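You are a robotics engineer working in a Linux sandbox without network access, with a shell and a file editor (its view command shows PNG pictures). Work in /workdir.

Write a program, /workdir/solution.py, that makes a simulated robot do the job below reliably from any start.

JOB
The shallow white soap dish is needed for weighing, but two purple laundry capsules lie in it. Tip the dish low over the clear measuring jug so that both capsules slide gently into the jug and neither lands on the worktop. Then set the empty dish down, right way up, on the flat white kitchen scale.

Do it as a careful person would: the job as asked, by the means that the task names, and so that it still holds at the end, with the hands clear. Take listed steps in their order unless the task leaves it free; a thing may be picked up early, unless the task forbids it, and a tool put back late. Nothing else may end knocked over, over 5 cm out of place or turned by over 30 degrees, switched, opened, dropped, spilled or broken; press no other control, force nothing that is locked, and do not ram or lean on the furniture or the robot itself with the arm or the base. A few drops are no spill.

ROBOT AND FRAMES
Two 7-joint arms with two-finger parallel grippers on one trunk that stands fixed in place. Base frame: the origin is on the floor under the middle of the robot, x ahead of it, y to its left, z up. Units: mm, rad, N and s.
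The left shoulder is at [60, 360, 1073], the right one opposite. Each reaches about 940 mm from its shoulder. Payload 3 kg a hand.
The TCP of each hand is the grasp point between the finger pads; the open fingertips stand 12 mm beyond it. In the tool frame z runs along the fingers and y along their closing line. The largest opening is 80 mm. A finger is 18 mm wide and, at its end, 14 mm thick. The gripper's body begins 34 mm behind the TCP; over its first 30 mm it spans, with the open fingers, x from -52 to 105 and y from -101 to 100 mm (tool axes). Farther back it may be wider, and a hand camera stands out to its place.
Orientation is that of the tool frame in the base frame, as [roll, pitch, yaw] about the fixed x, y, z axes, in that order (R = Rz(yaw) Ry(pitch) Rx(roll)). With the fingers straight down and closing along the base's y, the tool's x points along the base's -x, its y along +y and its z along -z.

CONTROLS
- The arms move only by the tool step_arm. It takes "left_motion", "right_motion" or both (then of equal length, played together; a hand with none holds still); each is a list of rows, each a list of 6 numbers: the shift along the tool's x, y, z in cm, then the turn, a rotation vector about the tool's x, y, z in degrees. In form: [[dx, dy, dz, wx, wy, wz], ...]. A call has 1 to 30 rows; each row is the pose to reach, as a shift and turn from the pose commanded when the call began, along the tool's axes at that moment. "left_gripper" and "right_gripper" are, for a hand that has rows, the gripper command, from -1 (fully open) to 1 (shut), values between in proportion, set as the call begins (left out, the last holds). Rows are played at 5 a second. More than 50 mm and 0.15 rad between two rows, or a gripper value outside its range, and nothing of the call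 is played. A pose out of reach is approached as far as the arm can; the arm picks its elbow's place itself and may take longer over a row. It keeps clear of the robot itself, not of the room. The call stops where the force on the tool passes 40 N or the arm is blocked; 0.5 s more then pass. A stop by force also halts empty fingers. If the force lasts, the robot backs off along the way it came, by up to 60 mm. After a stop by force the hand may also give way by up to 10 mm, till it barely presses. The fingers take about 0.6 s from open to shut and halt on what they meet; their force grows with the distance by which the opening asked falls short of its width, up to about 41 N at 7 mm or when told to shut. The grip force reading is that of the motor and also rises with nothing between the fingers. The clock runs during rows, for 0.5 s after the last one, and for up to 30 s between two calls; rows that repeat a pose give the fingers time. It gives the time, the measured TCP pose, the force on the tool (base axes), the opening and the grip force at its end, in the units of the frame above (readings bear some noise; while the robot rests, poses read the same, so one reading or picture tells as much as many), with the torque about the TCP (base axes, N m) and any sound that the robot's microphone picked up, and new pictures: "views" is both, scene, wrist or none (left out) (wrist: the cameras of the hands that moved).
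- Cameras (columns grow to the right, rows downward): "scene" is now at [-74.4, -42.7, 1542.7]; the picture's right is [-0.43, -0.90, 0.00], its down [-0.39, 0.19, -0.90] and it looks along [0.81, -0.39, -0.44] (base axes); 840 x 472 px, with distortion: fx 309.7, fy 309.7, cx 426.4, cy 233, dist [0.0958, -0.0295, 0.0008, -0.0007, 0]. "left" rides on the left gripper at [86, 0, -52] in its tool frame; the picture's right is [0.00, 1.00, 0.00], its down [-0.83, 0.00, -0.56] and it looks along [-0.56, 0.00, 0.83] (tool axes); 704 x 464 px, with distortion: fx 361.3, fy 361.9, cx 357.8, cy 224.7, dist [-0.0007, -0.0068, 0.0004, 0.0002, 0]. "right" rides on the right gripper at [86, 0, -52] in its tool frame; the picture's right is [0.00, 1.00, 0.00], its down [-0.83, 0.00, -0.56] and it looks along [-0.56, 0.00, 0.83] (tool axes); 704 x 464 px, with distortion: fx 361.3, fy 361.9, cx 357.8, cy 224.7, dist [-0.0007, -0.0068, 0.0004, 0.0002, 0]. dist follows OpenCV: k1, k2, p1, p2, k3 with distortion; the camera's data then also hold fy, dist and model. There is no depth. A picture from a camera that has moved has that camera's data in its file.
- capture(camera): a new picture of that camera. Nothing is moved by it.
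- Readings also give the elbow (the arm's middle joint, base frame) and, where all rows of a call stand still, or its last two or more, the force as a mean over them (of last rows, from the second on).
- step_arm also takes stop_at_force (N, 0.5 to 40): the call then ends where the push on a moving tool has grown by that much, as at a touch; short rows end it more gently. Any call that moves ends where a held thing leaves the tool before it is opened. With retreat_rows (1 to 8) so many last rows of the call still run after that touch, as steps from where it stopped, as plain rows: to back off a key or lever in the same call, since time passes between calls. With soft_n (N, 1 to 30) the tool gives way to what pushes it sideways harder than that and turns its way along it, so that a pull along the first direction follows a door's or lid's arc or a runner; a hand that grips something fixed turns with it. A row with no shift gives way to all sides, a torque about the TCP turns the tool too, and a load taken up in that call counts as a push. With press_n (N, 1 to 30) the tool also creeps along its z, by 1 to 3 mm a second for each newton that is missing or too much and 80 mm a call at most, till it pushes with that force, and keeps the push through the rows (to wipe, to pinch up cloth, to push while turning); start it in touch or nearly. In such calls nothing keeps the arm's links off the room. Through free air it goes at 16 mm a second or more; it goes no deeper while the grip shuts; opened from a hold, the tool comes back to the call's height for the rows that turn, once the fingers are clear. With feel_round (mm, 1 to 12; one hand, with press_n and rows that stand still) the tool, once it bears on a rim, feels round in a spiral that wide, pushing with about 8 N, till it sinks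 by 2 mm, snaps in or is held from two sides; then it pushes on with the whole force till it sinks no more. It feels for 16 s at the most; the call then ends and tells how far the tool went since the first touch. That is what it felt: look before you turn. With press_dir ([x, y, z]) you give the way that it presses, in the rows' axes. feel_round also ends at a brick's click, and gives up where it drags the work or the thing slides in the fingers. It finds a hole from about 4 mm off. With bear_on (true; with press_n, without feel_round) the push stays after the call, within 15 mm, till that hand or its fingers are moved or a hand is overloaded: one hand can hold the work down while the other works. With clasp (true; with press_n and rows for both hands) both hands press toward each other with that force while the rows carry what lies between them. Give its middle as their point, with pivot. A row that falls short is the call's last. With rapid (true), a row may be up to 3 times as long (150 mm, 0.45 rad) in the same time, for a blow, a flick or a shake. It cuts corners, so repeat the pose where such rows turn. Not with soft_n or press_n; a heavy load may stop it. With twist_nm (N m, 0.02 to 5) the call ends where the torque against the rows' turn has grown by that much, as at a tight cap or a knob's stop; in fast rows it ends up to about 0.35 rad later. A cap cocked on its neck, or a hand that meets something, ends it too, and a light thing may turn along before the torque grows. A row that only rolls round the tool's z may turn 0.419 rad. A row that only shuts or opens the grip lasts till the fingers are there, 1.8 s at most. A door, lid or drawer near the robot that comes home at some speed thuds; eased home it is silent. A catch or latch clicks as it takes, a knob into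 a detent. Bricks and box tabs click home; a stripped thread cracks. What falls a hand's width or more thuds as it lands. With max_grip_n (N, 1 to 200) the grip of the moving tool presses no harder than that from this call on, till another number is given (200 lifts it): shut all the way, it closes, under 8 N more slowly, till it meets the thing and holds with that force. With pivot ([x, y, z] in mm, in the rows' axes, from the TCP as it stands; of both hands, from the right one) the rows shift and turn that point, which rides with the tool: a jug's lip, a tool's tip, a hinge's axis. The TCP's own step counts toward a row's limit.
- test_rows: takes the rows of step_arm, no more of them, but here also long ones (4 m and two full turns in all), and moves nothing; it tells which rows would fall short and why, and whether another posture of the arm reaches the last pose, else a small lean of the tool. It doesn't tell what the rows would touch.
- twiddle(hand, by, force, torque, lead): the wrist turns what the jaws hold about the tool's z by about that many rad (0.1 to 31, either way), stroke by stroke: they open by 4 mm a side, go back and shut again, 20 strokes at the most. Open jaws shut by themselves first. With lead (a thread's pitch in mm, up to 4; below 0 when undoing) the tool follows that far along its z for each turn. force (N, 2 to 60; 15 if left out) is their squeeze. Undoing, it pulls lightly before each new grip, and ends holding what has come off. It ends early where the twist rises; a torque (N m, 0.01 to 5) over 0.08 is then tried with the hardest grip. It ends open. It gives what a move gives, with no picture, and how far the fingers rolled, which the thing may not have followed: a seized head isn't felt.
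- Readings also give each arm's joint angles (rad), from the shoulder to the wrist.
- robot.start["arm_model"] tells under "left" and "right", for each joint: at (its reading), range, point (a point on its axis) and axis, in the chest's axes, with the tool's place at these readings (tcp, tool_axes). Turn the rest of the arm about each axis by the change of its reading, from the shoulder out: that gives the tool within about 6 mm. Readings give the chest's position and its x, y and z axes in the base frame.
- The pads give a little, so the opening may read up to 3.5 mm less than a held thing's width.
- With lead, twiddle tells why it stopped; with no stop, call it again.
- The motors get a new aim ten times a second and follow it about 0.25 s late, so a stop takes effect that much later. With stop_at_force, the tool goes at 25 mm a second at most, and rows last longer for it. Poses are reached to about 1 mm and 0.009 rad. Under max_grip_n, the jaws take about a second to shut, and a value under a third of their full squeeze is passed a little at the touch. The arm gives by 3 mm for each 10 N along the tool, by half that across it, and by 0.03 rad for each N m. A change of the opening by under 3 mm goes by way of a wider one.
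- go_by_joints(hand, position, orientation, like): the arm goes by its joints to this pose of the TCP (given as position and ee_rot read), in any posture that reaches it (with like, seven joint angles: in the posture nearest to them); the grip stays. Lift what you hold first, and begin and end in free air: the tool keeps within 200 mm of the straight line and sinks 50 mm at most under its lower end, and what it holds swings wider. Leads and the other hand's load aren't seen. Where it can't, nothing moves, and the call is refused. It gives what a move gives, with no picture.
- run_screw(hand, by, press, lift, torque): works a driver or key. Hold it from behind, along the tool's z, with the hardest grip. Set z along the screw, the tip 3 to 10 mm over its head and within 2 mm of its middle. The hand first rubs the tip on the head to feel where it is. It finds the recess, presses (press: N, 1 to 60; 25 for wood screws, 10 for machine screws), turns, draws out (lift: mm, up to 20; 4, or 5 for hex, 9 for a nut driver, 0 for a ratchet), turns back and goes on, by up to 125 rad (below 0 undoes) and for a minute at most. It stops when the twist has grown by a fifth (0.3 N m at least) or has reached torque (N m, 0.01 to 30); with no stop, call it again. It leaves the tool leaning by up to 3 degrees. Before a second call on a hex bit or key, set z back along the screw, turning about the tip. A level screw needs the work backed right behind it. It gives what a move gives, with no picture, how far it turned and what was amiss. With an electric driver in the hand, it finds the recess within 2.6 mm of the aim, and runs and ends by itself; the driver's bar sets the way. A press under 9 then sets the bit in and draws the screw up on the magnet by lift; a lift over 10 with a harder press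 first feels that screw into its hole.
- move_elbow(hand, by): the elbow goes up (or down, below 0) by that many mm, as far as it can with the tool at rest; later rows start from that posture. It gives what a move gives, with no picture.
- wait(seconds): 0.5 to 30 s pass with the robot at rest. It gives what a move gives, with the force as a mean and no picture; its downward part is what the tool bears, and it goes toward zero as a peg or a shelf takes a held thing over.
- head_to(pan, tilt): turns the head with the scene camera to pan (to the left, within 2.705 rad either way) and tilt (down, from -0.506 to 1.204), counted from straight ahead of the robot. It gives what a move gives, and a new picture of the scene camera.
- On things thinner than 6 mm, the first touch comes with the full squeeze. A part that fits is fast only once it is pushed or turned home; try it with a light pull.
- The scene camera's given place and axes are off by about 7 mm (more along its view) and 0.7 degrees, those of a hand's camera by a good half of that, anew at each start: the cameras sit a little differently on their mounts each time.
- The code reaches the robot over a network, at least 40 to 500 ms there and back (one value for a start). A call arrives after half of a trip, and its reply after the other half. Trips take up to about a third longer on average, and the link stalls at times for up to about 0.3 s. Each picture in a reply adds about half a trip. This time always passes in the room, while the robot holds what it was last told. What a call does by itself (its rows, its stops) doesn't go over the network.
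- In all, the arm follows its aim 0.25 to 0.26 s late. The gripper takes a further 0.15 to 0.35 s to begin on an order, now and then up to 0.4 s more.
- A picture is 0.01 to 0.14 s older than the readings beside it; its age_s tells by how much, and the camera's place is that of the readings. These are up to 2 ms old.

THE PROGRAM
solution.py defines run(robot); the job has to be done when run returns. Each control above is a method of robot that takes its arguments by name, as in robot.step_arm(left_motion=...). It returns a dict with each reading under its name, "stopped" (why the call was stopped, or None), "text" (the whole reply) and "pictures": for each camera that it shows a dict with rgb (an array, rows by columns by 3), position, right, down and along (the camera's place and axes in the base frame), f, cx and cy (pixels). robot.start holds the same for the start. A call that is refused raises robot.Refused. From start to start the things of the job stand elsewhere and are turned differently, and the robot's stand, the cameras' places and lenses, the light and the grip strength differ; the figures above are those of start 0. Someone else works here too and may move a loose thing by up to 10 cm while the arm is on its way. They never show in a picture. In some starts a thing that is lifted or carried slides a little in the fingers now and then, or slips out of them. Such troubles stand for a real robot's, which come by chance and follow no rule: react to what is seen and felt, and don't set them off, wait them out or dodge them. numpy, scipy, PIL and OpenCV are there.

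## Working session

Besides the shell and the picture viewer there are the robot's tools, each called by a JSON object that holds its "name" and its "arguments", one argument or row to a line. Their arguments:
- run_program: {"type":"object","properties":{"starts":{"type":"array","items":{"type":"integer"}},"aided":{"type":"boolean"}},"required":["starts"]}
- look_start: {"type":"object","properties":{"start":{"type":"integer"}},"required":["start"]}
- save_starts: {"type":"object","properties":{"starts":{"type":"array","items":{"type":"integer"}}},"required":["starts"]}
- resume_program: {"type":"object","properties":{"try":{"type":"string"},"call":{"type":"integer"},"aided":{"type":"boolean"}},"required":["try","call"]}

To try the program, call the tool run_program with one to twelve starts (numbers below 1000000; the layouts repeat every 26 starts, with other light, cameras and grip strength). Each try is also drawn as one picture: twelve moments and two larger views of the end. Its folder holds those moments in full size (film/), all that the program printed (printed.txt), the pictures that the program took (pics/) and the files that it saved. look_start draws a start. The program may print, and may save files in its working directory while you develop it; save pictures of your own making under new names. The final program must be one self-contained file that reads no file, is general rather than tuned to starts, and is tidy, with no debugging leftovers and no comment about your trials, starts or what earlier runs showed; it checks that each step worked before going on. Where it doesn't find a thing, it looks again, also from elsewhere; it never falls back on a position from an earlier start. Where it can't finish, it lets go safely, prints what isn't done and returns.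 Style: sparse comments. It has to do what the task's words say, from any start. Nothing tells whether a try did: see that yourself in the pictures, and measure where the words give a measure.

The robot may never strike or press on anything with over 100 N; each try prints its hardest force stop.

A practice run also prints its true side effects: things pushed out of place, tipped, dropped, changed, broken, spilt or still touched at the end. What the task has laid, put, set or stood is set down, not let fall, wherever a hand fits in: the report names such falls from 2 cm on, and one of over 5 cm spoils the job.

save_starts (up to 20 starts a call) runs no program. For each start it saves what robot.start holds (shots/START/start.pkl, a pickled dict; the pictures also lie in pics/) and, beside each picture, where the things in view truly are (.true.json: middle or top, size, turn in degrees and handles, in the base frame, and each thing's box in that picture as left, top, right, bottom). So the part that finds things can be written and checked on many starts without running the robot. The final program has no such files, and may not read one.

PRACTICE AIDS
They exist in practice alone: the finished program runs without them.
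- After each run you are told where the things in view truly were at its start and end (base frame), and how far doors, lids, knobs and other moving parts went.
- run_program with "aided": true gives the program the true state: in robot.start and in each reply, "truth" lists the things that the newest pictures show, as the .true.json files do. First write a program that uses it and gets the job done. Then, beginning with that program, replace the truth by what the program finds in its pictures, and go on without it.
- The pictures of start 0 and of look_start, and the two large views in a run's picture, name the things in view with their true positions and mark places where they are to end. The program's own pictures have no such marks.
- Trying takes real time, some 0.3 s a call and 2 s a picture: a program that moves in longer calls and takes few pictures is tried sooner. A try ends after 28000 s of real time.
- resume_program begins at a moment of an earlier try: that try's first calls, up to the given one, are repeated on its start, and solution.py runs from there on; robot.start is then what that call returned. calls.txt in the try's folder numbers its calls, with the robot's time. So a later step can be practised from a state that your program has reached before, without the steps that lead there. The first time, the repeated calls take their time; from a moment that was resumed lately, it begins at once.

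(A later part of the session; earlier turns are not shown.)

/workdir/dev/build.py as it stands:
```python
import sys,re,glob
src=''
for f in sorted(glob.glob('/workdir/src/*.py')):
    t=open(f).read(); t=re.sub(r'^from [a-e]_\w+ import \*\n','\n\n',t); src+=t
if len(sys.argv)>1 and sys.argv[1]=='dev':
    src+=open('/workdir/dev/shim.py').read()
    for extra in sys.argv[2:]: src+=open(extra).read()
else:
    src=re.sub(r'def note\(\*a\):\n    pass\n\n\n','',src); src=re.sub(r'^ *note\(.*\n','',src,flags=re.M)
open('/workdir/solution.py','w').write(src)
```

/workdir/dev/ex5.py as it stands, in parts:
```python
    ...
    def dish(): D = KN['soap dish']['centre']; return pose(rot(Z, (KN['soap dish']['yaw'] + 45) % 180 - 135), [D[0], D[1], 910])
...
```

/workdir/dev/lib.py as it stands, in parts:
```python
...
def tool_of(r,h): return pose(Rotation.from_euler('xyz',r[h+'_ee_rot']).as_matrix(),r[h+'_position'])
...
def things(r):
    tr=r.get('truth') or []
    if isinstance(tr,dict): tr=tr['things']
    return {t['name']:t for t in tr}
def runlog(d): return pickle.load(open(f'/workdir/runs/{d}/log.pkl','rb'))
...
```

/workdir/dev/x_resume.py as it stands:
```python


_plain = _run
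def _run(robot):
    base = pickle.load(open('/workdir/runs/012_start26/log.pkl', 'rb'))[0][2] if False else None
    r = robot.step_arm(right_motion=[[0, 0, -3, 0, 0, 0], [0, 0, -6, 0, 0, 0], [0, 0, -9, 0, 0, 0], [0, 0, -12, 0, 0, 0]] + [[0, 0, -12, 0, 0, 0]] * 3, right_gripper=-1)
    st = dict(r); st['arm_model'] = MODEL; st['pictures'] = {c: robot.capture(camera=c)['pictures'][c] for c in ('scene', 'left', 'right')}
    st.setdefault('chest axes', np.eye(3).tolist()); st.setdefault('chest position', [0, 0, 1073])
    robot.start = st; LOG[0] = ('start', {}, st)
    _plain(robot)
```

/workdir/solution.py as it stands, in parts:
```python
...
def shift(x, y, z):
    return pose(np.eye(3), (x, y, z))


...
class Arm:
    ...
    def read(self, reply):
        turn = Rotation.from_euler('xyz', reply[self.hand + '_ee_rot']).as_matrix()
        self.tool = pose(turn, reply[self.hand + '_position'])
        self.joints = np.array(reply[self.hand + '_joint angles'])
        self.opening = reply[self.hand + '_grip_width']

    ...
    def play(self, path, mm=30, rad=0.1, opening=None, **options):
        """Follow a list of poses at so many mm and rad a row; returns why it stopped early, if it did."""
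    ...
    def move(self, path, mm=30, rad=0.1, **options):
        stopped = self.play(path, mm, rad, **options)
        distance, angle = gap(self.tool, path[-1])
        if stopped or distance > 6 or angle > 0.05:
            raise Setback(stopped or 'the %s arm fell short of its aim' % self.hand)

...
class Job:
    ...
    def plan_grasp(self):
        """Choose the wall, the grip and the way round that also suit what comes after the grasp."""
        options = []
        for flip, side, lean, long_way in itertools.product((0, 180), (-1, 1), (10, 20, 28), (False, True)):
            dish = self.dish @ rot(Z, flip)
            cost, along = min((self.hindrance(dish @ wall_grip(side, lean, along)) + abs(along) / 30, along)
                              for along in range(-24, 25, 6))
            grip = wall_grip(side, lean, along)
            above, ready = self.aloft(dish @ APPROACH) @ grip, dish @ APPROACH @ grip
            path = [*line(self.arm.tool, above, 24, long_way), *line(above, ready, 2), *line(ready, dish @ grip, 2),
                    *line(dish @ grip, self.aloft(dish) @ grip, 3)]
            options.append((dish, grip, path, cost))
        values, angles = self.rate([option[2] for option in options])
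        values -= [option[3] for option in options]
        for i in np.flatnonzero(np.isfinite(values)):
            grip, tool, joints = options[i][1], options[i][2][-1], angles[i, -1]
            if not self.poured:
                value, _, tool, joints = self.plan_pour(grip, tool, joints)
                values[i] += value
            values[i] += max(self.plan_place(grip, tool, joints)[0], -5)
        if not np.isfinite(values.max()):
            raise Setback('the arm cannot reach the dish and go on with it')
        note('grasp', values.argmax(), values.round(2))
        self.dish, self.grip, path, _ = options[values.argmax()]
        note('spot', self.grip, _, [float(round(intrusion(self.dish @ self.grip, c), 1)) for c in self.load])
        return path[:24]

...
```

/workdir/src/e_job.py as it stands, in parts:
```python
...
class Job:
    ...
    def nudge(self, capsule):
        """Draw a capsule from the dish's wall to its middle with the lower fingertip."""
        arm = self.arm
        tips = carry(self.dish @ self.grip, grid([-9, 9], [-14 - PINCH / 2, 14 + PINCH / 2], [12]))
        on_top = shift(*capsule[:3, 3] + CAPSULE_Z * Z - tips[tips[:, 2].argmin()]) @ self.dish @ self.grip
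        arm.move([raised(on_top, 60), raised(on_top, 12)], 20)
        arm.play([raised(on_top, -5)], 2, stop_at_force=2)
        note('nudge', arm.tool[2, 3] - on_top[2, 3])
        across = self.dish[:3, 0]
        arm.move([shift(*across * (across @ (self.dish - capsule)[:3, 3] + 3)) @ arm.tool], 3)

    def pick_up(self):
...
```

{"name": "resume_program", "arguments": {
  "try": "016_start50",
  "call": 16,
  "aided": true
}}

```text
start 50: the program ran to its end; ended at 131 s after 43 calls; force stops 0; side effects: none; picture: runs/017_start50/film.png
truly, at the start (base frame, mm): soap dish middle [586.0, -262.0, 922.0], turned 45.0 degrees; measuring jug middle [724.0, -359.0, 982.0], turned 134.0 degrees; laundry capsule middle [571.0, -278.0, 929.0], turned 45.0 degrees; laundry capsule middle [602.0, -247.0, 929.0], turned 45.0 degrees; kitchen scale pan top [783.0, -176.0, 928.0], turned -135.0 degrees
truly, at the end (base frame, mm): soap dish middle [785.0, -178.0, 940.0], turned 45.0 degrees; measuring jug middle [722.0, -360.0, 982.0], turned 134.0 degrees; laundry capsule middle [765.0, -372.0, 932.0], turned -94.0 degrees; laundry capsule middle [730.0, -359.0, 923.0], turned -68.0 degrees; kitchen scale pan top [783.0, -176.0, 928.0], turned -135.0 degrees; kitchen scale tare button middle [670.0, -142.0, 929.0], slid to -0.0 (shut 0.0, open 2.0); kitchen scale middle [770.0, -164.0, 919.0], turned -135.0 degrees; tap spout middle [603.0, -741.0, 1182.0], turned to 0.0 degrees (shut 0.0, open 60.0)
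truly, parts that move: kitchen scale tare button slides from 0 (shut) to 2 (open) mm: -0 at the start, -0 to -0 on the way, -0 at the end; tap spout turns from 0 (shut) to 60 (open) degrees: 0 at the start, 0 to 0 on the way, 0 at the end; top laundry counter drawer slides from 0 (shut) to 475 (open) mm: 0 at the start, 0 to 0 on the way, 0 at the end; second laundry counter drawer slides from 0 (shut) to 475 (open) mm: 0 at the start, 0 to 0 on the way, 0 at the end; tap lever turns from 0 (shut) to 40 (open) degrees: -0 at the start, -0 to -0 on the way, -0 at the end
The capsules are in the jug and the empty dish stands on the scale.
```

```bash
cd /workdir/dev && python3 summ.py ../runs/017_*; grep -v "^onpan\|^leaning\|^purple" ../runs/017_start50/log.txt | cut -c1-200 | sed -n 8,48p
```

```text
017_start50 s1.18/5 d4.7/1 j0.70/2 d4.4/1 d3.7/0 T0.6 b16 w1.07/1 b16 w1.03/1 b16 b16 p982 b16 b15 s1.14/3 b15 s0.90/1 s1.23/4 o1.8/12 j0.63/3 state11/2105/0
      T #7 right soap[571 -236 922]/50/0 meas[724 -359 982]/134/0 laun[550 -260 929]/50/11 laun[567 -216 929]/58/0 kitc[783 -176 928]/-135/None
      T #8 left soap[571 -236 922]/50/0 meas[724 -359 982]/134/0 laun[550 -260 929]/50/11 laun[567 -216 929]/58/0 kitc[783 -176 928]/-135/None
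scale0 <786.7 -178.5 922.9|0.0 0.0 -45.4> 1.18
dish <571.0 -237.0 906.8|0.0 0.0 139.8> 4.71
both [ 736.2 -370.6  906.8] 0.60
jug0 [ 736.5 -369.6  906.8] 0.70
state False False 0.00 0 [ 734.5 -370.   906.8] 0.51 []
grasp 12 [-inf -inf -inf -inf -inf -inf -inf -inf -inf -inf -inf -inf 3.98 -inf 3.67 -inf 3.02 -inf -inf -inf -inf -inf -inf -inf]
spot <-41.2 -18.0 18.4|-161.7 -9.5 -93.1> 0.80 [-0.5, 0.6, -0.1]
    #9 t64.5 right n25 p[510.0, -210.6, 1101.1] q[0.25, -0.23, 0.18, 2.26, -0.34, 1.16, -0.27] w11.7 F[-0.2, 0.5, 0.0]  
      T #10 right soap[571 -236 922]/50/0 meas[724 -359 982]/134/0 laun[550 -260 929]/50/11 laun[567 -216 929]/58/0 kitc[783 -176 928]/-135/None
dish <572.0 -236.8 909.9|0.0 0.0 139.8> 4.41
    #11 t67.9 right n7 p[514.1, -210.5, 993.7] q[0.23, -0.08, 0.19, 2.39, -0.44, 0.91, -0.13] w11.7 F[0.3, 0.3, 0.6]  
      T #12 right soap[571 -236 922]/50/0 meas[724 -359 982]/134/0 laun[550 -260 929]/50/11 laun[567 -216 929]/58/0 kitc[783 -176 928]/-135/None
dish <571.3 -236.1 910.1|0.0 0.0 139.7> 3.71
    #13 t70.4 right n3 p[519.2, -217.2, 961.9] q[0.22, -0.02, 0.18, 2.41, -0.49, 0.84, -0.1] w11.7 F[0.6, -0.4, 0.6]  
    #14 t72.9 right n8 p[526.5, -219.7, 937.3] q[0.21, 0.04, 0.17, 2.4, -0.53, 0.78, -0.06] w11.7 F[0.1, 0.1, 0.3]  
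    #15 t75.1 right n7 p[527.1, -223.3, 929.1] q[0.2, 0.06, 0.17, 2.4, -0.54, 0.77, -0.07] w11.6 F[0.9, -0.1, -0.3] stopped in row 7 (right hand): the force on the tool changed by as much as was asked
touch 0.62
    #16 t77.5 right n6 p[526.9, -223.8, 929.2] q[0.2, 0.06, 0.17, 2.4, -0.55, 0.77, -0.06] w3.6 F[0.0, 1.5, 2.7]  
    #17 t80.4 right n10 p[528.6, -225.2, 1106.2] q[0.22, -0.19, 0.17, 2.21, -0.35, 1.17, -0.31] w3.6 F[-0.4, -0.7, -1.7]  
      T #18 right soap[572 -238 1098]/50/1 meas[724 -359 982]/134/0 laun[552 -262 1105]/50/11 laun[571 -218 1105]/56/1 kitc[783 -176 928]/-135/None
held <572.8 -237.8 1086.5|0.6 0.8 -40.2> 2.03 [-0.87 -0.69  1.06 -0.34 -1.04  0.16] 15.90
pour 1.30 75
    #19 t86.8 right n24 p[724.0, -484.2, 1106.2] q[0.01, 0.27, -0.3, 1.7, 0.47, 1.03, -3.33] w3.6 F[-0.5, -0.2, -2.8]  
      T #20 left soap[718 -439 1098]/165/1 meas[724 -359 982]/134/0 laun[748 -448 1106]/165/12 laun[700 -449 1105]/171/1 kitc[783 -176 928]/-135/None
watch [ 733.3 -369.7  906.8] 0.55 1.27 1.07
      T #21 right soap[718 -439 1098]/165/1 meas[724 -359 982]/134/0 laun[748 -448 1106]/165/12 laun[700 -449 1105]/171/1 kitc[783 -176 928]/-135/None
held <719.0 -437.8 1086.6|-1.1 -0.1 74.1> 1.72 [-0.09 -1.67  1.64 -0.39 -0.    0.41] 15.84
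    #22 t91.0 right n11 p[730.3, -464.2, 1140.5] q[0.29, 0.34, -0.39, 1.53, -0.36, 1.21, -2.9] w3.6 F[0.3, 0.0, -2.8]  
      T #23 left soap[718 -436 1106]/166/44 meas[724 -359 982]/134/0 laun[750 -439 1111]/174/45 laun[708 -417 1100]/170/44 kitc[783 -176 928]/-135/None
watch [ 733.6 -369.3  906.8] 0.53 1.08 1.03
      T #24 right soap[718 -436 1106]/166/44 meas[724 -359 982]/134/0 laun[750 -439 1111]/174/45 laun[708 -417 1100]/170/44 kitc[783 -176 928]/-135/None
held <717.4 -443.2 1097.5|0.2 43.7 75.9> 1.45 [ 0.19 -0.65  1.18 -0.08 -0.05  0.12] 16.01
    #25 t97.0 right n19 p[740.4, -423.8, 1148.7] q[0.52, 0.54, -0.5, 1.37, -0.77, 1.49, -2.76] w3.6 F[-0.1, 0.8, -1.6]  ['heard: thud']
      T #26 right soap[723 -417 1107]/165/77 meas[723 -361 982]/134/0 laun[751 -366 932]/-101/90 laun[716 -399 1089]/165/95 kitc[783 -176 928]/-135/None
held <722.7 -427.7 1103.6|-1.2 75.4 74.8> 1.17 [ 1.38 -0.16  1.07  0.71  1.06 -0.13] 16.21
    #27 t100.9 right n12 p[744.2, -403.3, 1153.9] q[0.6, 0.68, -0.54, 1.28, -0.93, 1.64, -2.76] w3.6 F[-0.4, 0.5, -2.1]  ['heard: thud']
      T #28 right soap[724 -408 1113]/164/93 meas[722 -360 982]/134/0 laun[765 -372 932]/-94/90 laun[730 -359 923]/-68/0 kitc[783 -176 928]/-135/None
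held <725.1 -419.4 1113.3|178.3 88.5 -107.8> 1.40 [3.87 0.41 1.88 1.04 0.11 0.23] 15.70
    #29 t105.9 right n17 p[727.2, -463.0, 1105.4] q[0.02, 0.27, -0.26, 1.7, 0.41, 1.02, -3.25] w3.6 F[0.3, 0.4, -0.6]  
```

```bash
cd /workdir && python3 dev/build.py dev dev/x_model.py dev/x_resume.py && sed -i 's/for along in range(-24, 25, 6))/for along in [0])/' solution.py && python3 -m py_compile solution.py && echo ok
```

```text
ok
```

{"name": "resume_program", "arguments": {
  "try": "016_start50",
  "call": 16,
  "aided": true
}}

```text
start 50: the program ran to its end; ended at 323 s after 113 calls; force stops 0; side effects: none; picture: runs/018_start50/film.png
truly, at the start (base frame, mm): soap dish middle [586.0, -262.0, 922.0], turned 45.0 degrees; measuring jug middle [724.0, -359.0, 982.0], turned 134.0 degrees; laundry capsule middle [571.0, -278.0, 929.0], turned 45.0 degrees; laundry capsule middle [602.0, -247.0, 929.0], turned 45.0 degrees; kitchen scale pan top [783.0, -176.0, 928.0], turned -135.0 degrees
truly, at the end (base frame, mm): soap dish middle [786.0, -179.0, 940.0], turned 74.0 degrees; measuring jug middle [725.0, -359.0, 982.0], turned 134.0 degrees; laundry capsule middle [733.0, -348.0, 923.0], turned -79.0 degrees; laundry capsule middle [727.0, -395.0, 932.0], turned -40.0 degrees; kitchen scale pan top [783.0, -176.0, 928.0], turned -135.0 degrees; kitchen scale tare button middle [670.0, -142.0, 929.0], slid to -0.0 (shut 0.0, open 2.0); kitchen scale middle [770.0, -164.0, 919.0], turned -135.0 degrees; tap spout middle [603.0, -741.0, 1182.0], turned to 0.0 degrees (shut 0.0, open 60.0)
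truly, parts that move: kitchen scale tare button slides from 0 (shut) to 2 (open) mm: -0 at the start, -0 to -0 on the way, -0 at the end; tap spout turns from 0 (shut) to 60 (open) degrees: 0 at the start, 0 to 0 on the way, 0 at the end; top laundry counter drawer slides from 0 (shut) to 475 (open) mm: 0 at the start, 0 to 0 on the way, 0 at the end; second laundry counter drawer slides from 0 (shut) to 475 (open) mm: 0 at the start, 0 to 0 on the way, 0 at the end; tap lever turns from 0 (shut) to 40 (open) degrees: -0 at the start, -0 to -0 on the way, -0 at the end
Setback: a capsule left no room for the fingers
Setback: a capsule left no room for the fingers
Setback: a capsule left no room for the fingers
Setback: a capsule left no room for the fingers
Setback: a capsule left no room for the fingers
Setback: a capsule left no room for the fingers
Setback: a capsule left no room for the fingers
The capsules are in the jug and the empty dish stands on the scale.
```

```bash
cd /workdir/dev && python3 summ.py ../runs/018_*; grep -v "^onpan\|^leaning\|^purple" ../runs/018_start50/log.txt | cut -c1-220 | sed -n 14,26p;  grep  "^nudge\|^spot\|T #.* left" ../runs/018_start50/log.txt | cut -c1-160 | head -30
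```

```text
018_start50 s1.17/4 d4.8/1 j0.70/2 [t72 a capsule left no room for the fingers] s1.17/5 d4.9/1 j0.69/2 [t100 a capsule left no room for the fingers] s1.18/4 d4.8/1 j0.69/2 [t128 a capsule left no room for the fingers] s1.18/4 d4.8/1 j0.69/2 [t156 a capsule left no room for the fingers] s1.16/5 d4.8/1 j0.69/2 [t183 a capsule left no room for the fingers] s1.18/5 d4.8/2 j0.69/2 [t210 a capsule left no room for the fingers] s1.17/4 d4.8/1 j0.69/2 [t238 a capsule left no room for the fingers] s1.17/4 d4.8/1 j0.69/2 d4.5/1 d3.8/1 T0.6 b17 w1.10/2 b18 w1.02/1 b17 b17 p1183 b17 b17 s1.07/3 b16 s0.79/1 s1.18/4 o2.7/3 j0.57/2 state11/1346/0
state False False 0.00 0 [ 734.3 -369.6  907.1] 0.48 []
grasp 16 [ -inf  -inf  -inf  -inf  -inf  -inf  -inf  -inf  -inf  -inf  -inf  -inf -2.44  -inf -2.51  -inf -2.01  -inf  -inf  -inf  -inf  -inf  -inf  -inf]
spot <-41.8 6.0 20.2|-159.8 -26.5 -99.3> 6.07 [13.8, -4.2, 14.1]
    #9 t64.3 right n25 p[524.8, -191.6, 1104.3] q[0.3, 0.03, 0.22, 1.95, -0.44, 1.56, -0.17] w11.8 F[0.4, 1.0, -0.3]  
    #10 t67.9 right n10 p[578.1, -228.5, 968.0] q[0.25, 0.26, 0.16, 1.99, -0.54, 1.28, -0.12] w11.8 F[0.9, 0.1, 0.0]  
    #11 t70.1 right n10 p[578.0, -228.0, 958.8] q[0.25, 0.28, 0.16, 2.0, -0.54, 1.27, -0.1] w11.7 F[0.6, -0.2, -0.3] stopped in row 7 (right hand): the force on the tool changed by as much as was asked; the commanded pos
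nudge 3.38
    #12 t72.5 right n8 p[592.2, -238.9, 958.8] q[0.24, 0.3, 0.15, 1.96, -0.55, 1.26, -0.13] w11.7 F[0.7, 0.4, -0.5]  
SETBACK a capsule left no room for the fingers
    #13 t74.8 right n6 p[592.2, -238.7, 959.3] q[0.24, 0.3, 0.15, 1.96, -0.55, 1.26, -0.13] w15.7 F[0.3, 0.0, 2.1]  
    #14 t76.4 right n4 p[595.5, -224.2, 984.0] q[0.25, 0.29, 0.16, 1.91, -0.53, 1.33, -0.14] w15.8 F[-0.9, -0.3, -0.8]  
    #15 t78.5 right n6 p[593.7, -222.5, 1134.6] q[0.26, 0.17, 0.18, 1.7, -0.49, 1.63, -0.29] w15.8 F[0.0, -0.3, 0.0]  
    #16 t82.8 right n17 p[594.2, -321.7, 1259.7] q[0.06, 0.1, 0.01, 1.42, 0.0, 1.83, 0.0] w79.5 F[0.1, -0.6, -0.4]  
      T #3 left soap[571 -236 922]/50/0 meas[724 -359 982]/134/0 laun[550 -260 929]/50/11 laun[567 -216 929]/58/0 kitc[783 -176 928]/-135/None
      T #8 left soap[571 -236 922]/50/0 meas[724 -359 982]/134/0 laun[550 -260 929]/50/11 laun[567 -216 929]/58/0 kitc[783 -176 928]/-135/None
spot <-41.8 6.0 20.2|-159.8 -26.5 -99.3> 6.07 [13.8, -4.2, 14.1]
nudge 3.38
      T #18 left soap[571 -236 922]/50/0 meas[724 -359 982]/134/0 laun[550 -260 929]/50/11 laun[568 -215 929]/58/0 kitc[783 -176 928]/-135/None
spot <-41.8 6.0 20.2|-159.8 -26.5 -99.3> 6.02 [12.9, -4.0, 14.0]
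nudge 3.38
      T #28 left soap[571 -236 922]/50/0 meas[724 -359 982]/134/0 laun[550 -260 929]/50/11 laun[569 -217 929]/58/0 kitc[783 -176 928]/-135/None
spot <-41.8 6.0 20.2|-159.8 -26.5 -99.3> 5.67 [13.3, -4.2, 13.1]
nudge 3.58
      T #38 left soap[571 -236 922]/50/0 meas[724 -359 982]/134/0 laun[550 -260 929]/50/11 laun[568 -216 929]/58/0 kitc[783 -176 928]/-135/None
spot <-41.8 6.0 20.2|-159.8 -26.5 -99.3> 5.59 [13.2, -4.9, 12.1]
nudge 3.79
      T #48 left soap[571 -236 922]/50/0 meas[724 -359 982]/134/0 laun[550 -260 929]/50/11 laun[569 -215 929]/58/0 kitc[783 -176 928]/-135/None
spot <-41.8 6.0 20.2|-159.8 -26.5 -99.3> 5.20 [12.4, -4.6, 11.3]
nudge 3.70
      T #58 left soap[571 -236 922]/50/0 meas[724 -359 982]/134/0 laun[550 -260 929]/50/11 laun[575 -222 929]/58/0 kitc[783 -176 928]/-135/None
spot <-41.2 6.0 18.4|-161.7 -9.5 -93.1> 2.18 [6.3, -7.4, 6.4]
nudge 3.14
      T #68 left soap[571 -236 922]/50/0 meas[724 -359 982]/134/0 laun[550 -260 929]/50/11 laun[575 -222 929]/58/0 kitc[783 -176 928]/-135/None
spot <-41.2 6.0 18.4|-161.7 -9.5 -93.1> 2.20 [6.4, -7.3]
nudge 3.53
      T #78 left soap[571 -236 922]/50/0 meas[724 -359 982]/134/0 laun[550 -260 929]/50/11 laun[576 -222 929]/58/0 kitc[783 -176 928]/-135/None
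spot <-41.2 6.0 18.4|-161.7 -9.5 -93.1> 1.76 [5.5, -6.9, 4.0]
      T #90 left soap[719 -437 1099]/165/1 meas[724 -359 982]/134/0 laun[749 -446 1107]/165/12 laun[706 -432 1105]/172/1 kitc[783 -176 928]/-135/None
      T #93 left soap[719 -435 1105]/165/44 meas[724 -359 982]/134/0 laun[751 -438 1109]/173/45 laun[711 -415 1098]/166/46 kitc[783 -176 928]/-135/None
      T #102 left soap[787 -177 1097]/74/2 meas[725 -359 982]/134/0 laun[733 -348 923]/-79/180 laun[727 -395 932]/-40/90 kitc[783 -176 928]/-135/None
      T #105 left soap[786 -181 976]/75/0 meas[725 -359 982]/134/0 laun[733 -348 923]/-79/180 laun[727 -395 932]/-40/90 kitc[783 -176 928]/-135/None
      T #113 left soap[786 -179 940]/74/0 meas[725 -359 982]/134/0 laun[733 -348 923]/-79/180 laun[727 -395 932]/-40/90 kitc[783 -176 928]/-135/None
```

```bash
cd /workdir && python3 - <<'E'
p='src/e_job.py'; s=open(p).read()
a="""        arm.move([shift(*across * (across @ (self.dish - capsule)[:3, 3] + 3)) @ arm.tool], 3)
"""
b="""        arm.play([arm.tool] * 2 + [shift(*across * (across @ (self.dish - capsule)[:3, 3])) @ arm.tool], 3, press_n=3)
"""
assert a in s
s=s.replace(a,b); open(p,'w').write(s)
E
python3 dev/build.py dev dev/x_model.py dev/x_resume.py && sed -i 's/for along in range(-24, 25, 6))/for along in [0])/' solution.py && python3 -m py_compile solution.py && echo ok
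```

```text
ok
```

{"name": "resume_program", "arguments": {
  "try": "016_start50",
  "call": 16,
  "aided": true
}}

```text
start 50: the program ran to its end; ended at 232 s after 76 calls; force stops 0; side effects: jug was pushed out of place; soap dish was dropped, not set down; picture: runs/019_start50/film.png
truly, at the start (base frame, mm): soap dish middle [586.0, -262.0, 922.0], turned 45.0 degrees; measuring jug middle [724.0, -359.0, 982.0], turned 134.0 degrees; laundry capsule middle [571.0, -278.0, 929.0], turned 45.0 degrees; laundry capsule middle [602.0, -247.0, 929.0], turned 45.0 degrees; kitchen scale pan top [783.0, -176.0, 928.0], turned -135.0 degrees
truly, at the end (base frame, mm): soap dish middle [699.0, -364.0, 922.0], turned 95.0 degrees; measuring jug middle [802.0, -351.0, 982.0], turned 125.0 degrees; laundry capsule middle [582.0, -679.0, 749.0], turned 144.0 degrees; laundry capsule middle [400.0, -331.0, 919.0], turned 138.0 degrees; kitchen scale pan top [783.0, -176.0, 928.0], turned -135.0 degrees; tap spout middle [603.0, -741.0, 1182.0], turned to 0.0 degrees (shut 0.0, open 60.0); kitchen scale tare button middle [670.0, -142.0, 929.0], slid to -0.0 (shut 0.0, open 2.0); kitchen scale middle [770.0, -164.0, 919.0], turned -135.0 degrees; sponge middle [876.0, -510.0, 926.0]
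truly, parts that move: kitchen scale tare button slides from 0 (shut) to 2 (open) mm: -0 at the start, -0 to -0 on the way, -0 at the end; tap spout turns from 0 (shut) to 60 (open) degrees: 0 at the start, 0 to 0 on the way, 0 at the end; top laundry counter drawer slides from 0 (shut) to 475 (open) mm: 0 at the start, 0 to 0 on the way, 0 at the end; second laundry counter drawer slides from 0 (shut) to 475 (open) mm: 0 at the start, 0 to 0 on the way, 0 at the end; tap lever turns from 0 (shut) to 40 (open) degrees: -0 at the start, -0 to -0 on the way, -0 at the end
Setback: a capsule left no room for the fingers
Setback: stopped in row 19 (right hand): the held thing left the tool; the commanded pose is now the measured one
Setback: a spilt capsule is no longer to be seen
Setback: a spilt capsule is no longer to be seen
Setback: a spilt capsule is no longer to be seen
Setback: a spilt capsule is no longer to be seen
Setback: a spilt capsule is no longer to be seen
Setback: the arm cannot reach the dish and go on with it
Setback: the arm cannot reach the dish and go on with it
Setback: the arm cannot reach the dish and go on with it
Setback: the arm cannot reach the dish and go on with it
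Setback: the arm cannot reach the dish and go on with it
Setback: the arm cannot reach the dish and go on with it
Setback: the arm cannot reach the dish and go on with it
A capsule fell outside the jug on the way.
Not done: the capsules are not both in the jug.
Not done: the empty dish was not seen standing on the scale.
```

```bash
cd /workdir/dev && python3 summ.py ../runs/019_*; grep -v "^onpan\|^leaning\|^purple" ../runs/019_start50/log.txt | cut -c1-200 | sed -n 16,29p
```

```text
019_start50 s1.18/5 d4.8/1 j0.69/2 [t74 a capsule left no room for the fingers] s1.18/4 d4.9/1 j0.69/2 d4.5/1 d3.8/0 T0.4 b15 [measuring jug MOVED t116] [t116 stopped in row 19 (right hand): the held thing left the tool; the comm] s1.24/4 d4.3/2 j0.70/5 state10/0/1 [t132 a spilt capsule is no longer to be seen] s1.24/4 d4.2/1 j0.69/4 state10/0/1 [t144 a spilt capsule is no longer to be seen] s1.24/4 d4.2/1 j0.69/4 state10/0/1 [t156 a spilt capsule is no longer to be seen] s1.24/4 d4.3/2 j0.69/3 state10/0/1 [t168 a spilt capsule is no longer to be seen] s1.25/4 d4.3/1 j0.69/3 state10/0/1 [t180 a spilt capsule is no longer to be seen] s1.24/4 d4.3/1 j0.69/4 state10/0/1 [t185 the arm cannot reach the dish and go on with it] s1.25/3 d4.3/1 j0.69/3 state10/0/1 [t193 the arm cannot reach the dish and go on with it] s1.25/4 d4.3/2 j0.69/4 state10/0/1 [t200 the arm cannot reach the dish and go on with it] s1.24/4 d4.3/1 j0.70/4 state10/0/1 [t208 the arm cannot reach the dish and go on with it] s1.24/4 d4.3/2 j0.69/5 state10/0/1 [t216 the arm cannot reach the dish and go on with it] s1.25/4 d4.3/1 j0.69/3 state10/0/1 [t223 the arm cannot reach the dish and go on with it] s1.25/4 d4.3/2 j0.68/5 state10/0/1 [t231 the arm cannot reach the dish and go on with it]
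spot <-41.8 6.0 20.2|-159.8 -26.5 -99.3> 6.23 [13.8, -4.7, 14.5]
    #9 t65.8 right n25 p[525.2, -192.2, 1102.7] q[0.3, 0.03, 0.22, 1.94, -0.44, 1.56, -0.17] w11.9 F[0.2, 0.1, 0.6]  
    #10 t68.7 right n10 p[579.4, -228.2, 966.2] q[0.25, 0.27, 0.16, 1.99, -0.54, 1.28, -0.11] w11.9 F[-0.7, 0.4, -0.3]  
    #11 t70.9 right n10 p[578.5, -227.1, 959.0] q[0.25, 0.28, 0.16, 2.0, -0.54, 1.26, -0.1] w11.8 F[0.2, -0.3, -0.2] stopped in row 6 (right hand): the force on the tool changed by as much as was aske
nudge 3.97
    #12 t73.5 right n9 p[590.0, -237.5, 958.6] q[0.24, 0.3, 0.15, 1.97, -0.55, 1.26, -0.13] w11.8 F[-0.6, 0.6, 2.6]  
SETBACK a capsule left no room for the fingers
    #13 t76.0 right n6 p[590.1, -237.4, 959.4] q[0.24, 0.3, 0.15, 1.97, -0.55, 1.26, -0.13] w15.4 F[0.3, -0.2, 4.6]  
    #14 t77.6 right n4 p[592.7, -221.3, 982.7] q[0.26, 0.29, 0.16, 1.92, -0.53, 1.33, -0.14] w15.3 F[-0.8, 0.9, -0.5]  
    #15 t79.7 right n6 p[593.1, -222.6, 1133.3] q[0.26, 0.16, 0.18, 1.71, -0.49, 1.62, -0.29] w15.3 F[-0.9, -0.1, 0.5]  
    #16 t84.0 right n17 p[594.1, -322.6, 1259.8] q[0.06, 0.1, 0.01, 1.42, 0.0, 1.84, -0.0] w79.6 F[-0.7, 0.7, -0.1]  
      T #17 right soap[571 -236 922]/50/0 meas[724 -359 982]/134/0 laun[550 -260 929]/50/11 laun[578 -224 929]/58/0 kitc[783 -176 928]/-135/None
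      T #18 left soap[571 -236 922]/50/0 meas[724 -359 982]/134/0 laun[550 -260 929]/50/11 laun[578 -224 929]/58/0 kitc[783 -176 928]/-135/None
scale0 <786.6 -178.7 922.8|0.0 0.0 -45.5> 1.18
```

```bash
cd /workdir/dev && grep -v "^onpan\|^leaning\|^purple" ../runs/019_start50/log.txt | cut -c1-260 | sed -n 33,60p; ls ../runs/019_start50/film ../runs/019_start50/pics | head -40
```

```text
state False False 0.00 0 [ 734.9 -370.6  907.3] 0.50 []
grasp 0 [4.37 -inf 4.31 -inf 4.05 -inf -inf -inf -inf -inf -inf -inf -inf -inf -inf -inf -inf -inf -inf -inf -inf -inf -inf -inf]
spot <-41.2 6.0 18.4|-161.7 -9.5 -93.1> 0.28 [2.6, -7.1, 1.0]
    #19 t93.9 right n25 p[527.0, -191.8, 1102.0] q[0.25, -0.16, 0.2, 2.18, -0.35, 1.18, -0.24] w12.5 F[-0.1, -0.9, -0.5]  
      T #20 right soap[571 -236 922]/50/0 meas[724 -359 982]/134/0 laun[550 -260 929]/50/11 laun[578 -224 929]/58/0 kitc[783 -176 928]/-135/None
dish <571.6 -236.4 910.1|0.0 0.0 139.7> 4.54
    #21 t97.4 right n7 p[526.5, -191.4, 994.0] q[0.24, -0.03, 0.21, 2.32, -0.44, 0.93, -0.12] w12.5 F[0.0, 0.3, -0.1]  
      T #22 right soap[571 -236 922]/50/0 meas[724 -359 982]/134/0 laun[550 -260 929]/50/11 laun[578 -224 929]/58/0 kitc[783 -176 928]/-135/None
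dish <571.0 -236.3 910.5|0.0 0.0 139.9> 3.78
    #23 t100.0 right n3 p[535.5, -197.6, 962.6] q[0.23, 0.04, 0.19, 2.33, -0.49, 0.86, -0.08] w12.5 F[-0.1, 0.5, 0.2]  
    #24 t102.5 right n8 p[541.1, -203.4, 937.9] q[0.22, 0.09, 0.18, 2.33, -0.53, 0.81, -0.06] w12.5 F[-0.1, 0.1, -1.0]  
    #25 t104.7 right n7 p[543.6, -205.1, 929.3] q[0.22, 0.12, 0.18, 2.33, -0.55, 0.79, -0.04] w12.5 F[-0.6, 0.2, 1.0] stopped in row 7 (right hand): the force on the tool changed by as much as was asked; the commanded pose now lies on the row's line, as far al
touch 0.43
    #26 t107.5 right n6 p[543.6, -205.0, 929.1] q[0.22, 0.12, 0.18, 2.33, -0.55, 0.79, -0.04] w3.7 F[-0.6, -0.3, 3.6]  
    #27 t110.4 right n10 p[544.8, -206.1, 1105.4] q[0.22, -0.13, 0.19, 2.14, -0.36, 1.17, -0.28] w3.7 F[0.8, 0.1, -2.1]  
      T #28 right soap[573 -237 1098]/50/1 meas[724 -359 982]/134/0 laun[552 -262 1105]/50/11 laun[583 -228 1105]/57/1 kitc[783 -176 928]/-135/None
held <574.0 -237.6 1085.5|0.7 -0.2 -40.4> 2.25 [-1.06 -0.82  1.89  0.33 -0.54  0.5 ] 15.18
pour 1.32 75
    #29 t115.8 right n24 p[663.1, -411.4, 1109.3] q[0.18, -0.01, -0.28, 2.09, 0.18, 0.74, -2.58] w0.0 F[0.3, -0.1, -0.1] stopped in row 19 (right hand): the held thing left the tool; the commanded pose is now the measured one ['heard: thud, thud, thud']
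SETBACK stopped in row 19 (right hand): the held thing left the tool; the commanded pose is now the measured one
    #30 t122.7 right n30 p[643.7, -376.4, 1252.2] q[0.18, 0.28, -0.24, 1.2, 0.01, 1.87, -0.19] w80.2 F[0.2, -0.3, 0.1]  
    #31 t124.1 right n3 p[643.3, -373.1, 1262.5] q[0.17, 0.3, -0.26, 1.14, 0.07, 1.92, -0.04] w80.2 F[0.4, -0.1, 0.5]  
      T #32 right soap[699 -364 922]/95/0 meas[802 -351 982]/125/0 laun[582 -679 749]/144/180 laun[400 -331 919]/138/180 kitc[783 -176 928]/-135/None
      T #33 left soap[699 -364 922]/95/0 meas[802 -351 982]/125/0 laun[582 -679 749]/144/180 laun[400 -331 919]/138/180 kitc[783 -176 928]/-135/None
scale0 <786.4 -178.4 922.8|0.0 0.0 -45.5> 1.24
dish <698.9 -365.8 906.5|0.0 0.0 4.6> 4.33
both [ 811.3 -363.5  910.5] 0.54
jug0 [ 812.4 -367.6  910.5] 0.70
../runs/019_start50/film:
00_38s.png
01_45s.png
02_56s.png
03_71s.png
04_84s.png
05_100s.png
06_116s.png
07_132s.png
08_156s.png
09_180s.png
10_208s.png
11_232s.png

../runs/019_start50/pics:
026_scene.json
026_scene.png
027_left.json
027_left.png
028_right.json
028_right.png
033_right.json
033_right.png
034_left.json
034_left.png
047_right.json
047_right.png
048_left.json
048_left.png
051_right.json
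051_right.png
053_right.json
053_right.png
061_right.json
061_right.png
067_right.json
067_right.png
068_left.json
068_left.png
071_right.json
```

View /workdir/runs/019_start50/film.png

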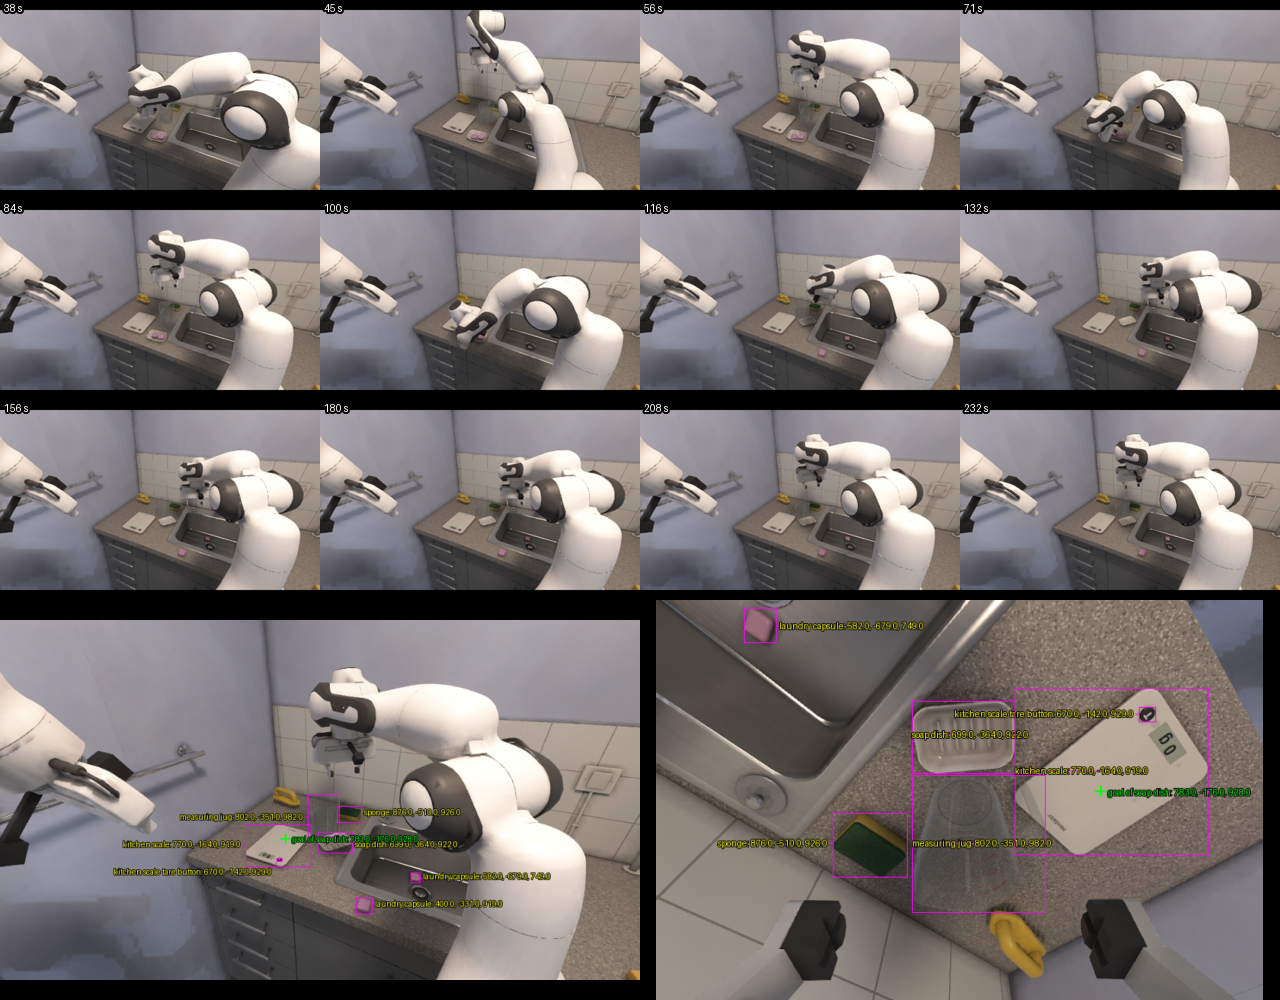

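```bash
cd /workdir && sed -n 40,47p runs/019_start50/calls.txt | cut -c1-100; python3 - <<'E'
import sys; sys.path.insert(0,'dev')
from lib import *
L=[e for e in runlog('019_start50') if e[0]!='note']
k=L[29][1]; print(L[29][2]['text'][:900]); print(np.round(k['right_motion'],1)[[0,5,10,15,18,23]])
open('solution.py','w').write('''
ROWS = %r
def run(robot):
    r = robot.step_arm(right_motion=ROWS[:15], views='both')
    print(r['t'], r['stopped'], r['right_position'], r['right_grip_width'], r['right_force'], r['right_ft_torque'])
    tr = r['truth']; tr = tr['things'] if isinstance(tr, dict) else tr
    for t in tr:
        if t['name'] in ('soap dish','measuring jug','laundry capsule'): print(t['name'], t['centre'], t.get('yaw'), t.get('tilt'))
''' % k['right_motion'])
E
```

```text
40 102.5 s step_arm
41 104.7 s step_arm
42 107.5 s step_arm
43 110.4 s step_arm
44 110.8 s capture
45 115.8 s step_arm
46 122.7 s step_arm
47 124.1 s step_arm
t: 115.8
left_position: [357.5, 124.2, 1338.8]
left_ee_rot: [3.136, 0.476, 2.311]
left_force: [0.1, -0.2, 0.3]
left_ft_torque: [-0.02, 0.05, 0.0]
left_grip_width: 80.3
left_grasp_force: 0.0
left_joint angles: [0.756, -0.785, -0.073, 2.234, 0.009, 1.218, -0.14]
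left_elbow: [-54.1, 477.7, 1353.4]
right_position: [663.1, -411.4, 1109.3]
right_ee_rot: [-2.831, -0.18, -0.808]
right_force: [0.3, -0.1, -0.1]
right_ft_torque: [0.0, 0.04, 0.0]
right_grip_width: 0.0
right_grasp_force: 20.1
right_joint angles: [0.175, -0.012, -0.283, 2.089, 0.182, 0.737, -2.585]
right_elbow: [140.4, -368.0, 1391.4]
right joints allow a turn about the tool's z of: [4.538, -1.047]
chest position: [0.3, 0.0, 1073.0]
chest axes: [[1.0, 0.0, -0.0002], [0.0, 1.0, -0.0001], [0.0002, 0.0001, 1.0]]
head pan, tilt: [-0.342, 0.473]
heard: thud, thud, thud
stopped in row 19 (right hand): the held thing left the tool; the comma
[[   0.4   -1.2    0.5    0.8   -1.5   -4.7]
 [   2.4   -7.4    2.8    5.    -9.   -28.3]
 [   4.3  -13.5    5.1    9.2  -16.6  -51.8]
 [   6.3  -19.6    7.4   13.5  -24.1  -75.4]
 [   7.5  -23.3    8.7   16.1  -28.6  -89.5]
 [   9.1  -28.2   10.6   19.6  -34.7 -108.3]]
```

{"name": "resume_program", "arguments": {
  "try": "019_start50",
  "call": 44,
  "aided": true
}}

```text
start 50: the program ran to its end; ended at 115 s after 1 calls; force stops 0; side effects: none; picture: runs/020_start50/film.png
truly, at the start (base frame, mm): soap dish middle [586.0, -262.0, 922.0], turned 45.0 degrees; measuring jug middle [724.0, -359.0, 982.0], turned 134.0 degrees; laundry capsule middle [571.0, -278.0, 929.0], turned 45.0 degrees; laundry capsule middle [602.0, -247.0, 929.0], turned 45.0 degrees; kitchen scale pan top [783.0, -176.0, 928.0], turned -135.0 degrees
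truly, at the end (base frame, mm): soap dish middle [550.0, -197.0, 922.0], turned 57.0 degrees; measuring jug middle [724.0, -359.0, 982.0], turned 134.0 degrees; laundry capsule middle [536.0, -220.0, 929.0], turned 55.0 degrees; laundry capsule middle [546.0, -176.0, 929.0], turned 59.0 degrees; kitchen scale pan top [783.0, -176.0, 928.0], turned -135.0 degrees; kitchen scale tare button middle [670.0, -142.0, 929.0], slid to -0.0 (shut 0.0, open 2.0); kitchen scale middle [770.0, -164.0, 919.0], turned -135.0 degrees; sponge middle [876.0, -510.0, 926.0]; plug middle [788.0, -657.0, 926.0], turned -135.0 degrees; tap spout middle [603.0, -741.0, 1182.0], turned to 0.0 degrees (shut 0.0, open 60.0); top laundry counter drawer middle [864.0, -164.0, 780.0], slid to 0.0 (shut 0.0, open 475.0)
truly, parts that move: kitchen scale tare button slides from 0 (shut) to 2 (open) mm: -0 at the start, -0 to -0 on the way, -0 at the end; tap spout turns from 0 (shut) to 60 (open) degrees: 0 at the start, 0 to 0 on the way, 0 at the end; top laundry counter drawer slides from 0 (shut) to 475 (open) mm: 0 at the start, 0 to 0 on the way, 0 at the end; second laundry counter drawer slides from 0 (shut) to 475 (open) mm: 0 at the start, 0 to 0 on the way, 0 at the end
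114.6 None [648.2, -383.6, 1085.1] 0.1 [0.2, -0.3, 0.0] [0.01, 0.03, 0.01]
soap dish [550.0, -197.0, 922.0] 57.0 0
measuring jug [724.0, -359.0, 982.0] 134.0 0
laundry capsule [536.0, -220.0, 929.0] 55.0 0
laundry capsule [546.0, -176.0, 929.0] 59.0 0
```

```bash
cd /workdir/dev && cat dev/x_depth.py 2>/dev/null | head -0; cat > t_creep2.py <<'E'
from lib import *
import re
# true dish centre in the tool frame over each hold, from the text logs
for f in sorted(glob.glob('/workdir/runs/01[2-9]*/log.pkl')):
    d=f.split('/')[-2]
    try: L=runlog(d)
    except Exception: continue
    out=[]; last=None; ref=None; h=None
    for e in L:
        if e[0]=='note': 
            if e[1][0]=='touch': ref='new'
            continue
        n,k,r=e
        if n=='step_arm':
            last=r; h='left' if 'left_motion' in k else 'right'
            if r['stopped'] and 'left the tool' in r['stopped']: out.append('LOST')
            if isinstance(ref,str) and dish is not None:
                ref=(np.linalg.inv(tool_of(r,h))@np.r_[dish['centre'],1])[:3]; out.append('|')
        tr=things(r); dish=tr.get('soap dish',locals().get('dish'))
        if n=='capture' and ref is not None and not isinstance(ref,str) and 'soap dish' in tr and k['camera']==h and 1.5<last[h+'_grip_width']<7:
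            p=(np.linalg.inv(tool_of(last,h))@np.r_[dish['centre'],1])[:3]-ref; out.append('%.0f,%.0f'%(p[0],p[2]))
    print(d,' '.join(out))
E
python3 t_creep2.py; cat x_depth.py | head -40
```

```text
012_start26 | -0,-1 -0,-1 -1,0 -1,0 -1,-0 -1,0
012_start27 | -1,-0 0,0 -1,0 0,0 0,1 -1,1
012_start28 | -0,0 -0,1 -0,0 -1,0 0,0 -0,-0
012_start30 | 0,0 -0,0 -0,1 -0,0 -1,1 0,-0
012_start31 | -0,-0 0,-0 1,0 -0,-0 -0,1 0,0
012_start32 | 0,1 -0,0 0,1
013_start33 | -0,1 -0,1 -0,0 -0,1 -0,1 -0,0
013_start34 | -0,-0 -1,-0 0,1 0,0 -0,-0 -0,-0
013_start35 | -0,0 -1,1 -0,0 -0,-0 -1,1 -1,1
013_start37 | 1,1 -0,1 0,2 1,1 1,1 1,1
013_start39 | 0,-0 0,1 0,1 0,0 0,0 1,1
013_start40 | -0,0 0,0 -1,1 -0,1 -1,1 -1,1
014_start41 | 1,-0 0,1 LOST LOST
014_start42 |
014_start54 | 0,0 -1,-1 | 1,1 1,1
015_start36 | LOST | -1,-0 -1,-0 -1,0 -0,0 -1,-1 -1,-0
016_start43 | -1,-0 -1,-0 -0,-0 -1,0 -1,-0 0,-1
016_start44 | -0,1 -0,1 -0,1 0,0 0,1 -0,0
016_start45 | -1,0 -2,-0 -2,-0 -1,0 -2,0 -2,0
016_start46 | -0,-0 -1,0 -0,0 -0,0 -0,1 -0,0
016_start47 | LOST | LOST | 1,1 1,0 1,1 1,1 1,1 1,0
016_start48 | -2,-0 -1,0 -1,0 -1,-0 -1,-0 -1,-0
016_start49 | LOST | -1,0 -0,0 -1,1 0,-0 -1,0 -1,-0
016_start50 | LOST | |
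017_start50 | 1,1 1,1 0,1 1,1 1,1 1,2 1,1
018_start50 | -0,0 -1,0 -0,1 0,1 0,0 0,-0 0,1
019_start50 | -1,0 LOST


def _run(robot):
    job = Job(robot); job.first_look(); job.survey(); arm = job.arm
    def T(r=None):
        r = r or LOG[-1][2]
        tr = r['truth']; tr = tr['things'] if isinstance(tr, dict) else tr
        return {t['name']: t for t in tr}
    arm.move(job.plan_grasp(), 45, 0.13, opening=12)
    job.see_dish([arm.look()], 110)
    side = -1 if (job.grip @ CAMERA)[1, 3] < 0 else 1
    arm.move([job.dish @ APPROACH @ job.grip], 20); job.see_dish([arm.look()], 110)
    for lean, roll, y in ((20, 18, 6), (0, 18, 0), (10, 12, 0), (10, 18, 0)):
        g = shift(-42.5, -y * side, 21.5) @ rot(Y, -roll) @ rot(X, side * lean) @ rot(Z, -90 * side) @ DOWN
        arm.play([job.dish @ shift(-7, 0, 21) @ g], 20, opening=12)
        arm.play([job.dish @ shift(3.2, 0, -10) @ g], 2, stop_at_force=3)
        r = robot.wait(seconds=0.5); note('touch', lean, roll, arm.tool[2, 3] - 910, r[arm.hand + '_force'], r[arm.hand + '_ft_torque'], T()['soap dish']['centre'])
        arm.play([raised(arm.tool, 1)] * 4, opening=5)
        arm.play([arm.tool @ shift(0, 0, 8)], 1, stop_at_force=3)
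        r = robot.wait(seconds=0.5); note('touch5', lean, roll, arm.tool[2, 3] - 910, r[arm.hand + '_force'], r[arm.hand + '_ft_torque'], T()['soap dish']['centre'], arm.opening)
        if (lean, roll) != (10, 18): arm.play([raised(arm.tool, 2)] * 4, opening=12); arm.play([job.dish @ shift(-7, 0, 21) @ g], 20)
    arm.set_opening(0)
    def tell():
        r = LOG[-1][2]; d = T(r).get('soap dish')
        if d: note('in', r['t'], carry(np.linalg.inv(arm.tool), np.array([d['centre']]))[0], d['yaw'], d['tilt'], arm.opening, r[arm.hand + '_grasp_force'])
    tell()
    base = raised(arm.tool, 100)
    if arm.play([base], 20): return
    tell()
    for k in range(24):
        if arm.play([shift(0, 0, 60 * (k % 2 == 0)) @ base], 10): return
        tell()
```

```bash
cd /workdir/dev && cat > t_moved.py <<'E'
from lib import *
for f in sorted(glob.glob('/workdir/runs/01[0-9]*/log.pkl')):
    d=f.split('/')[-2]
    try: L=runlog(d)
    except Exception: continue
    P={}; touched=False
    for e in L:
        if e[0]=='note':
            touched|=e[1][0]=='touch'; continue
        for n,t in things(e[2]).items():
            if n=='laundry capsule' or (n=='soap dish' and touched): continue
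            P.setdefault(n,[]).append(t.get('centre') or t.get('top'))
    m={n:round(float(np.ptp(np.array(p),axis=0).max())) for n,p in P.items() if np.ptp(np.array(p),axis=0).max()>6}
    if m: print(d,m)
print(sorted(P))
E
python3 t_moved.py; cd ..; cp dev/x_trouble.py dev/x_tmp.py; echo "KIND = ['jug','scale','dish','lean']" >> dev/x_tmp.py
```

```text
010_start0 {'soap dish': 31}
010_start2 {'soap dish': 189}
014_start41 {'measuring jug': 44}
014_start42 {'measuring jug': 8}
014_start54 {'measuring jug': 28}
019_start50 {'measuring jug': 78}
['kitchen scale', 'kitchen scale pan', 'kitchen scale tare button', 'measuring jug', 'plug', 'second laundry counter drawer', 'soap dish', 'sponge', 'tap lever', 'tap spout', 'top laundry counter drawer']
```

```bash
cd /workdir && cp dev/x_trouble.py dev/x_tmp.py && sed -i "s/    kind = KIND.*/    kind = KIND[len(glob.glob('\/workdir\/runs\/021_*\/log.pkl')) % len(KIND)]/" dev/x_tmp.py && echo "import glob
KIND = ['jug','scale','dish','lean']" >> dev/x_tmp.py && sed -i "s/    kind = KIND.*/    kind = KIND[int(robot.start['pictures']['scene']['rgb'].sum()) % len(KIND)]/" dev/x_tmp.py && python3 dev/build.py dev dev/x_tmp.py && python3 -m py_compile solution.py && echo ok
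```

```text
ok
```

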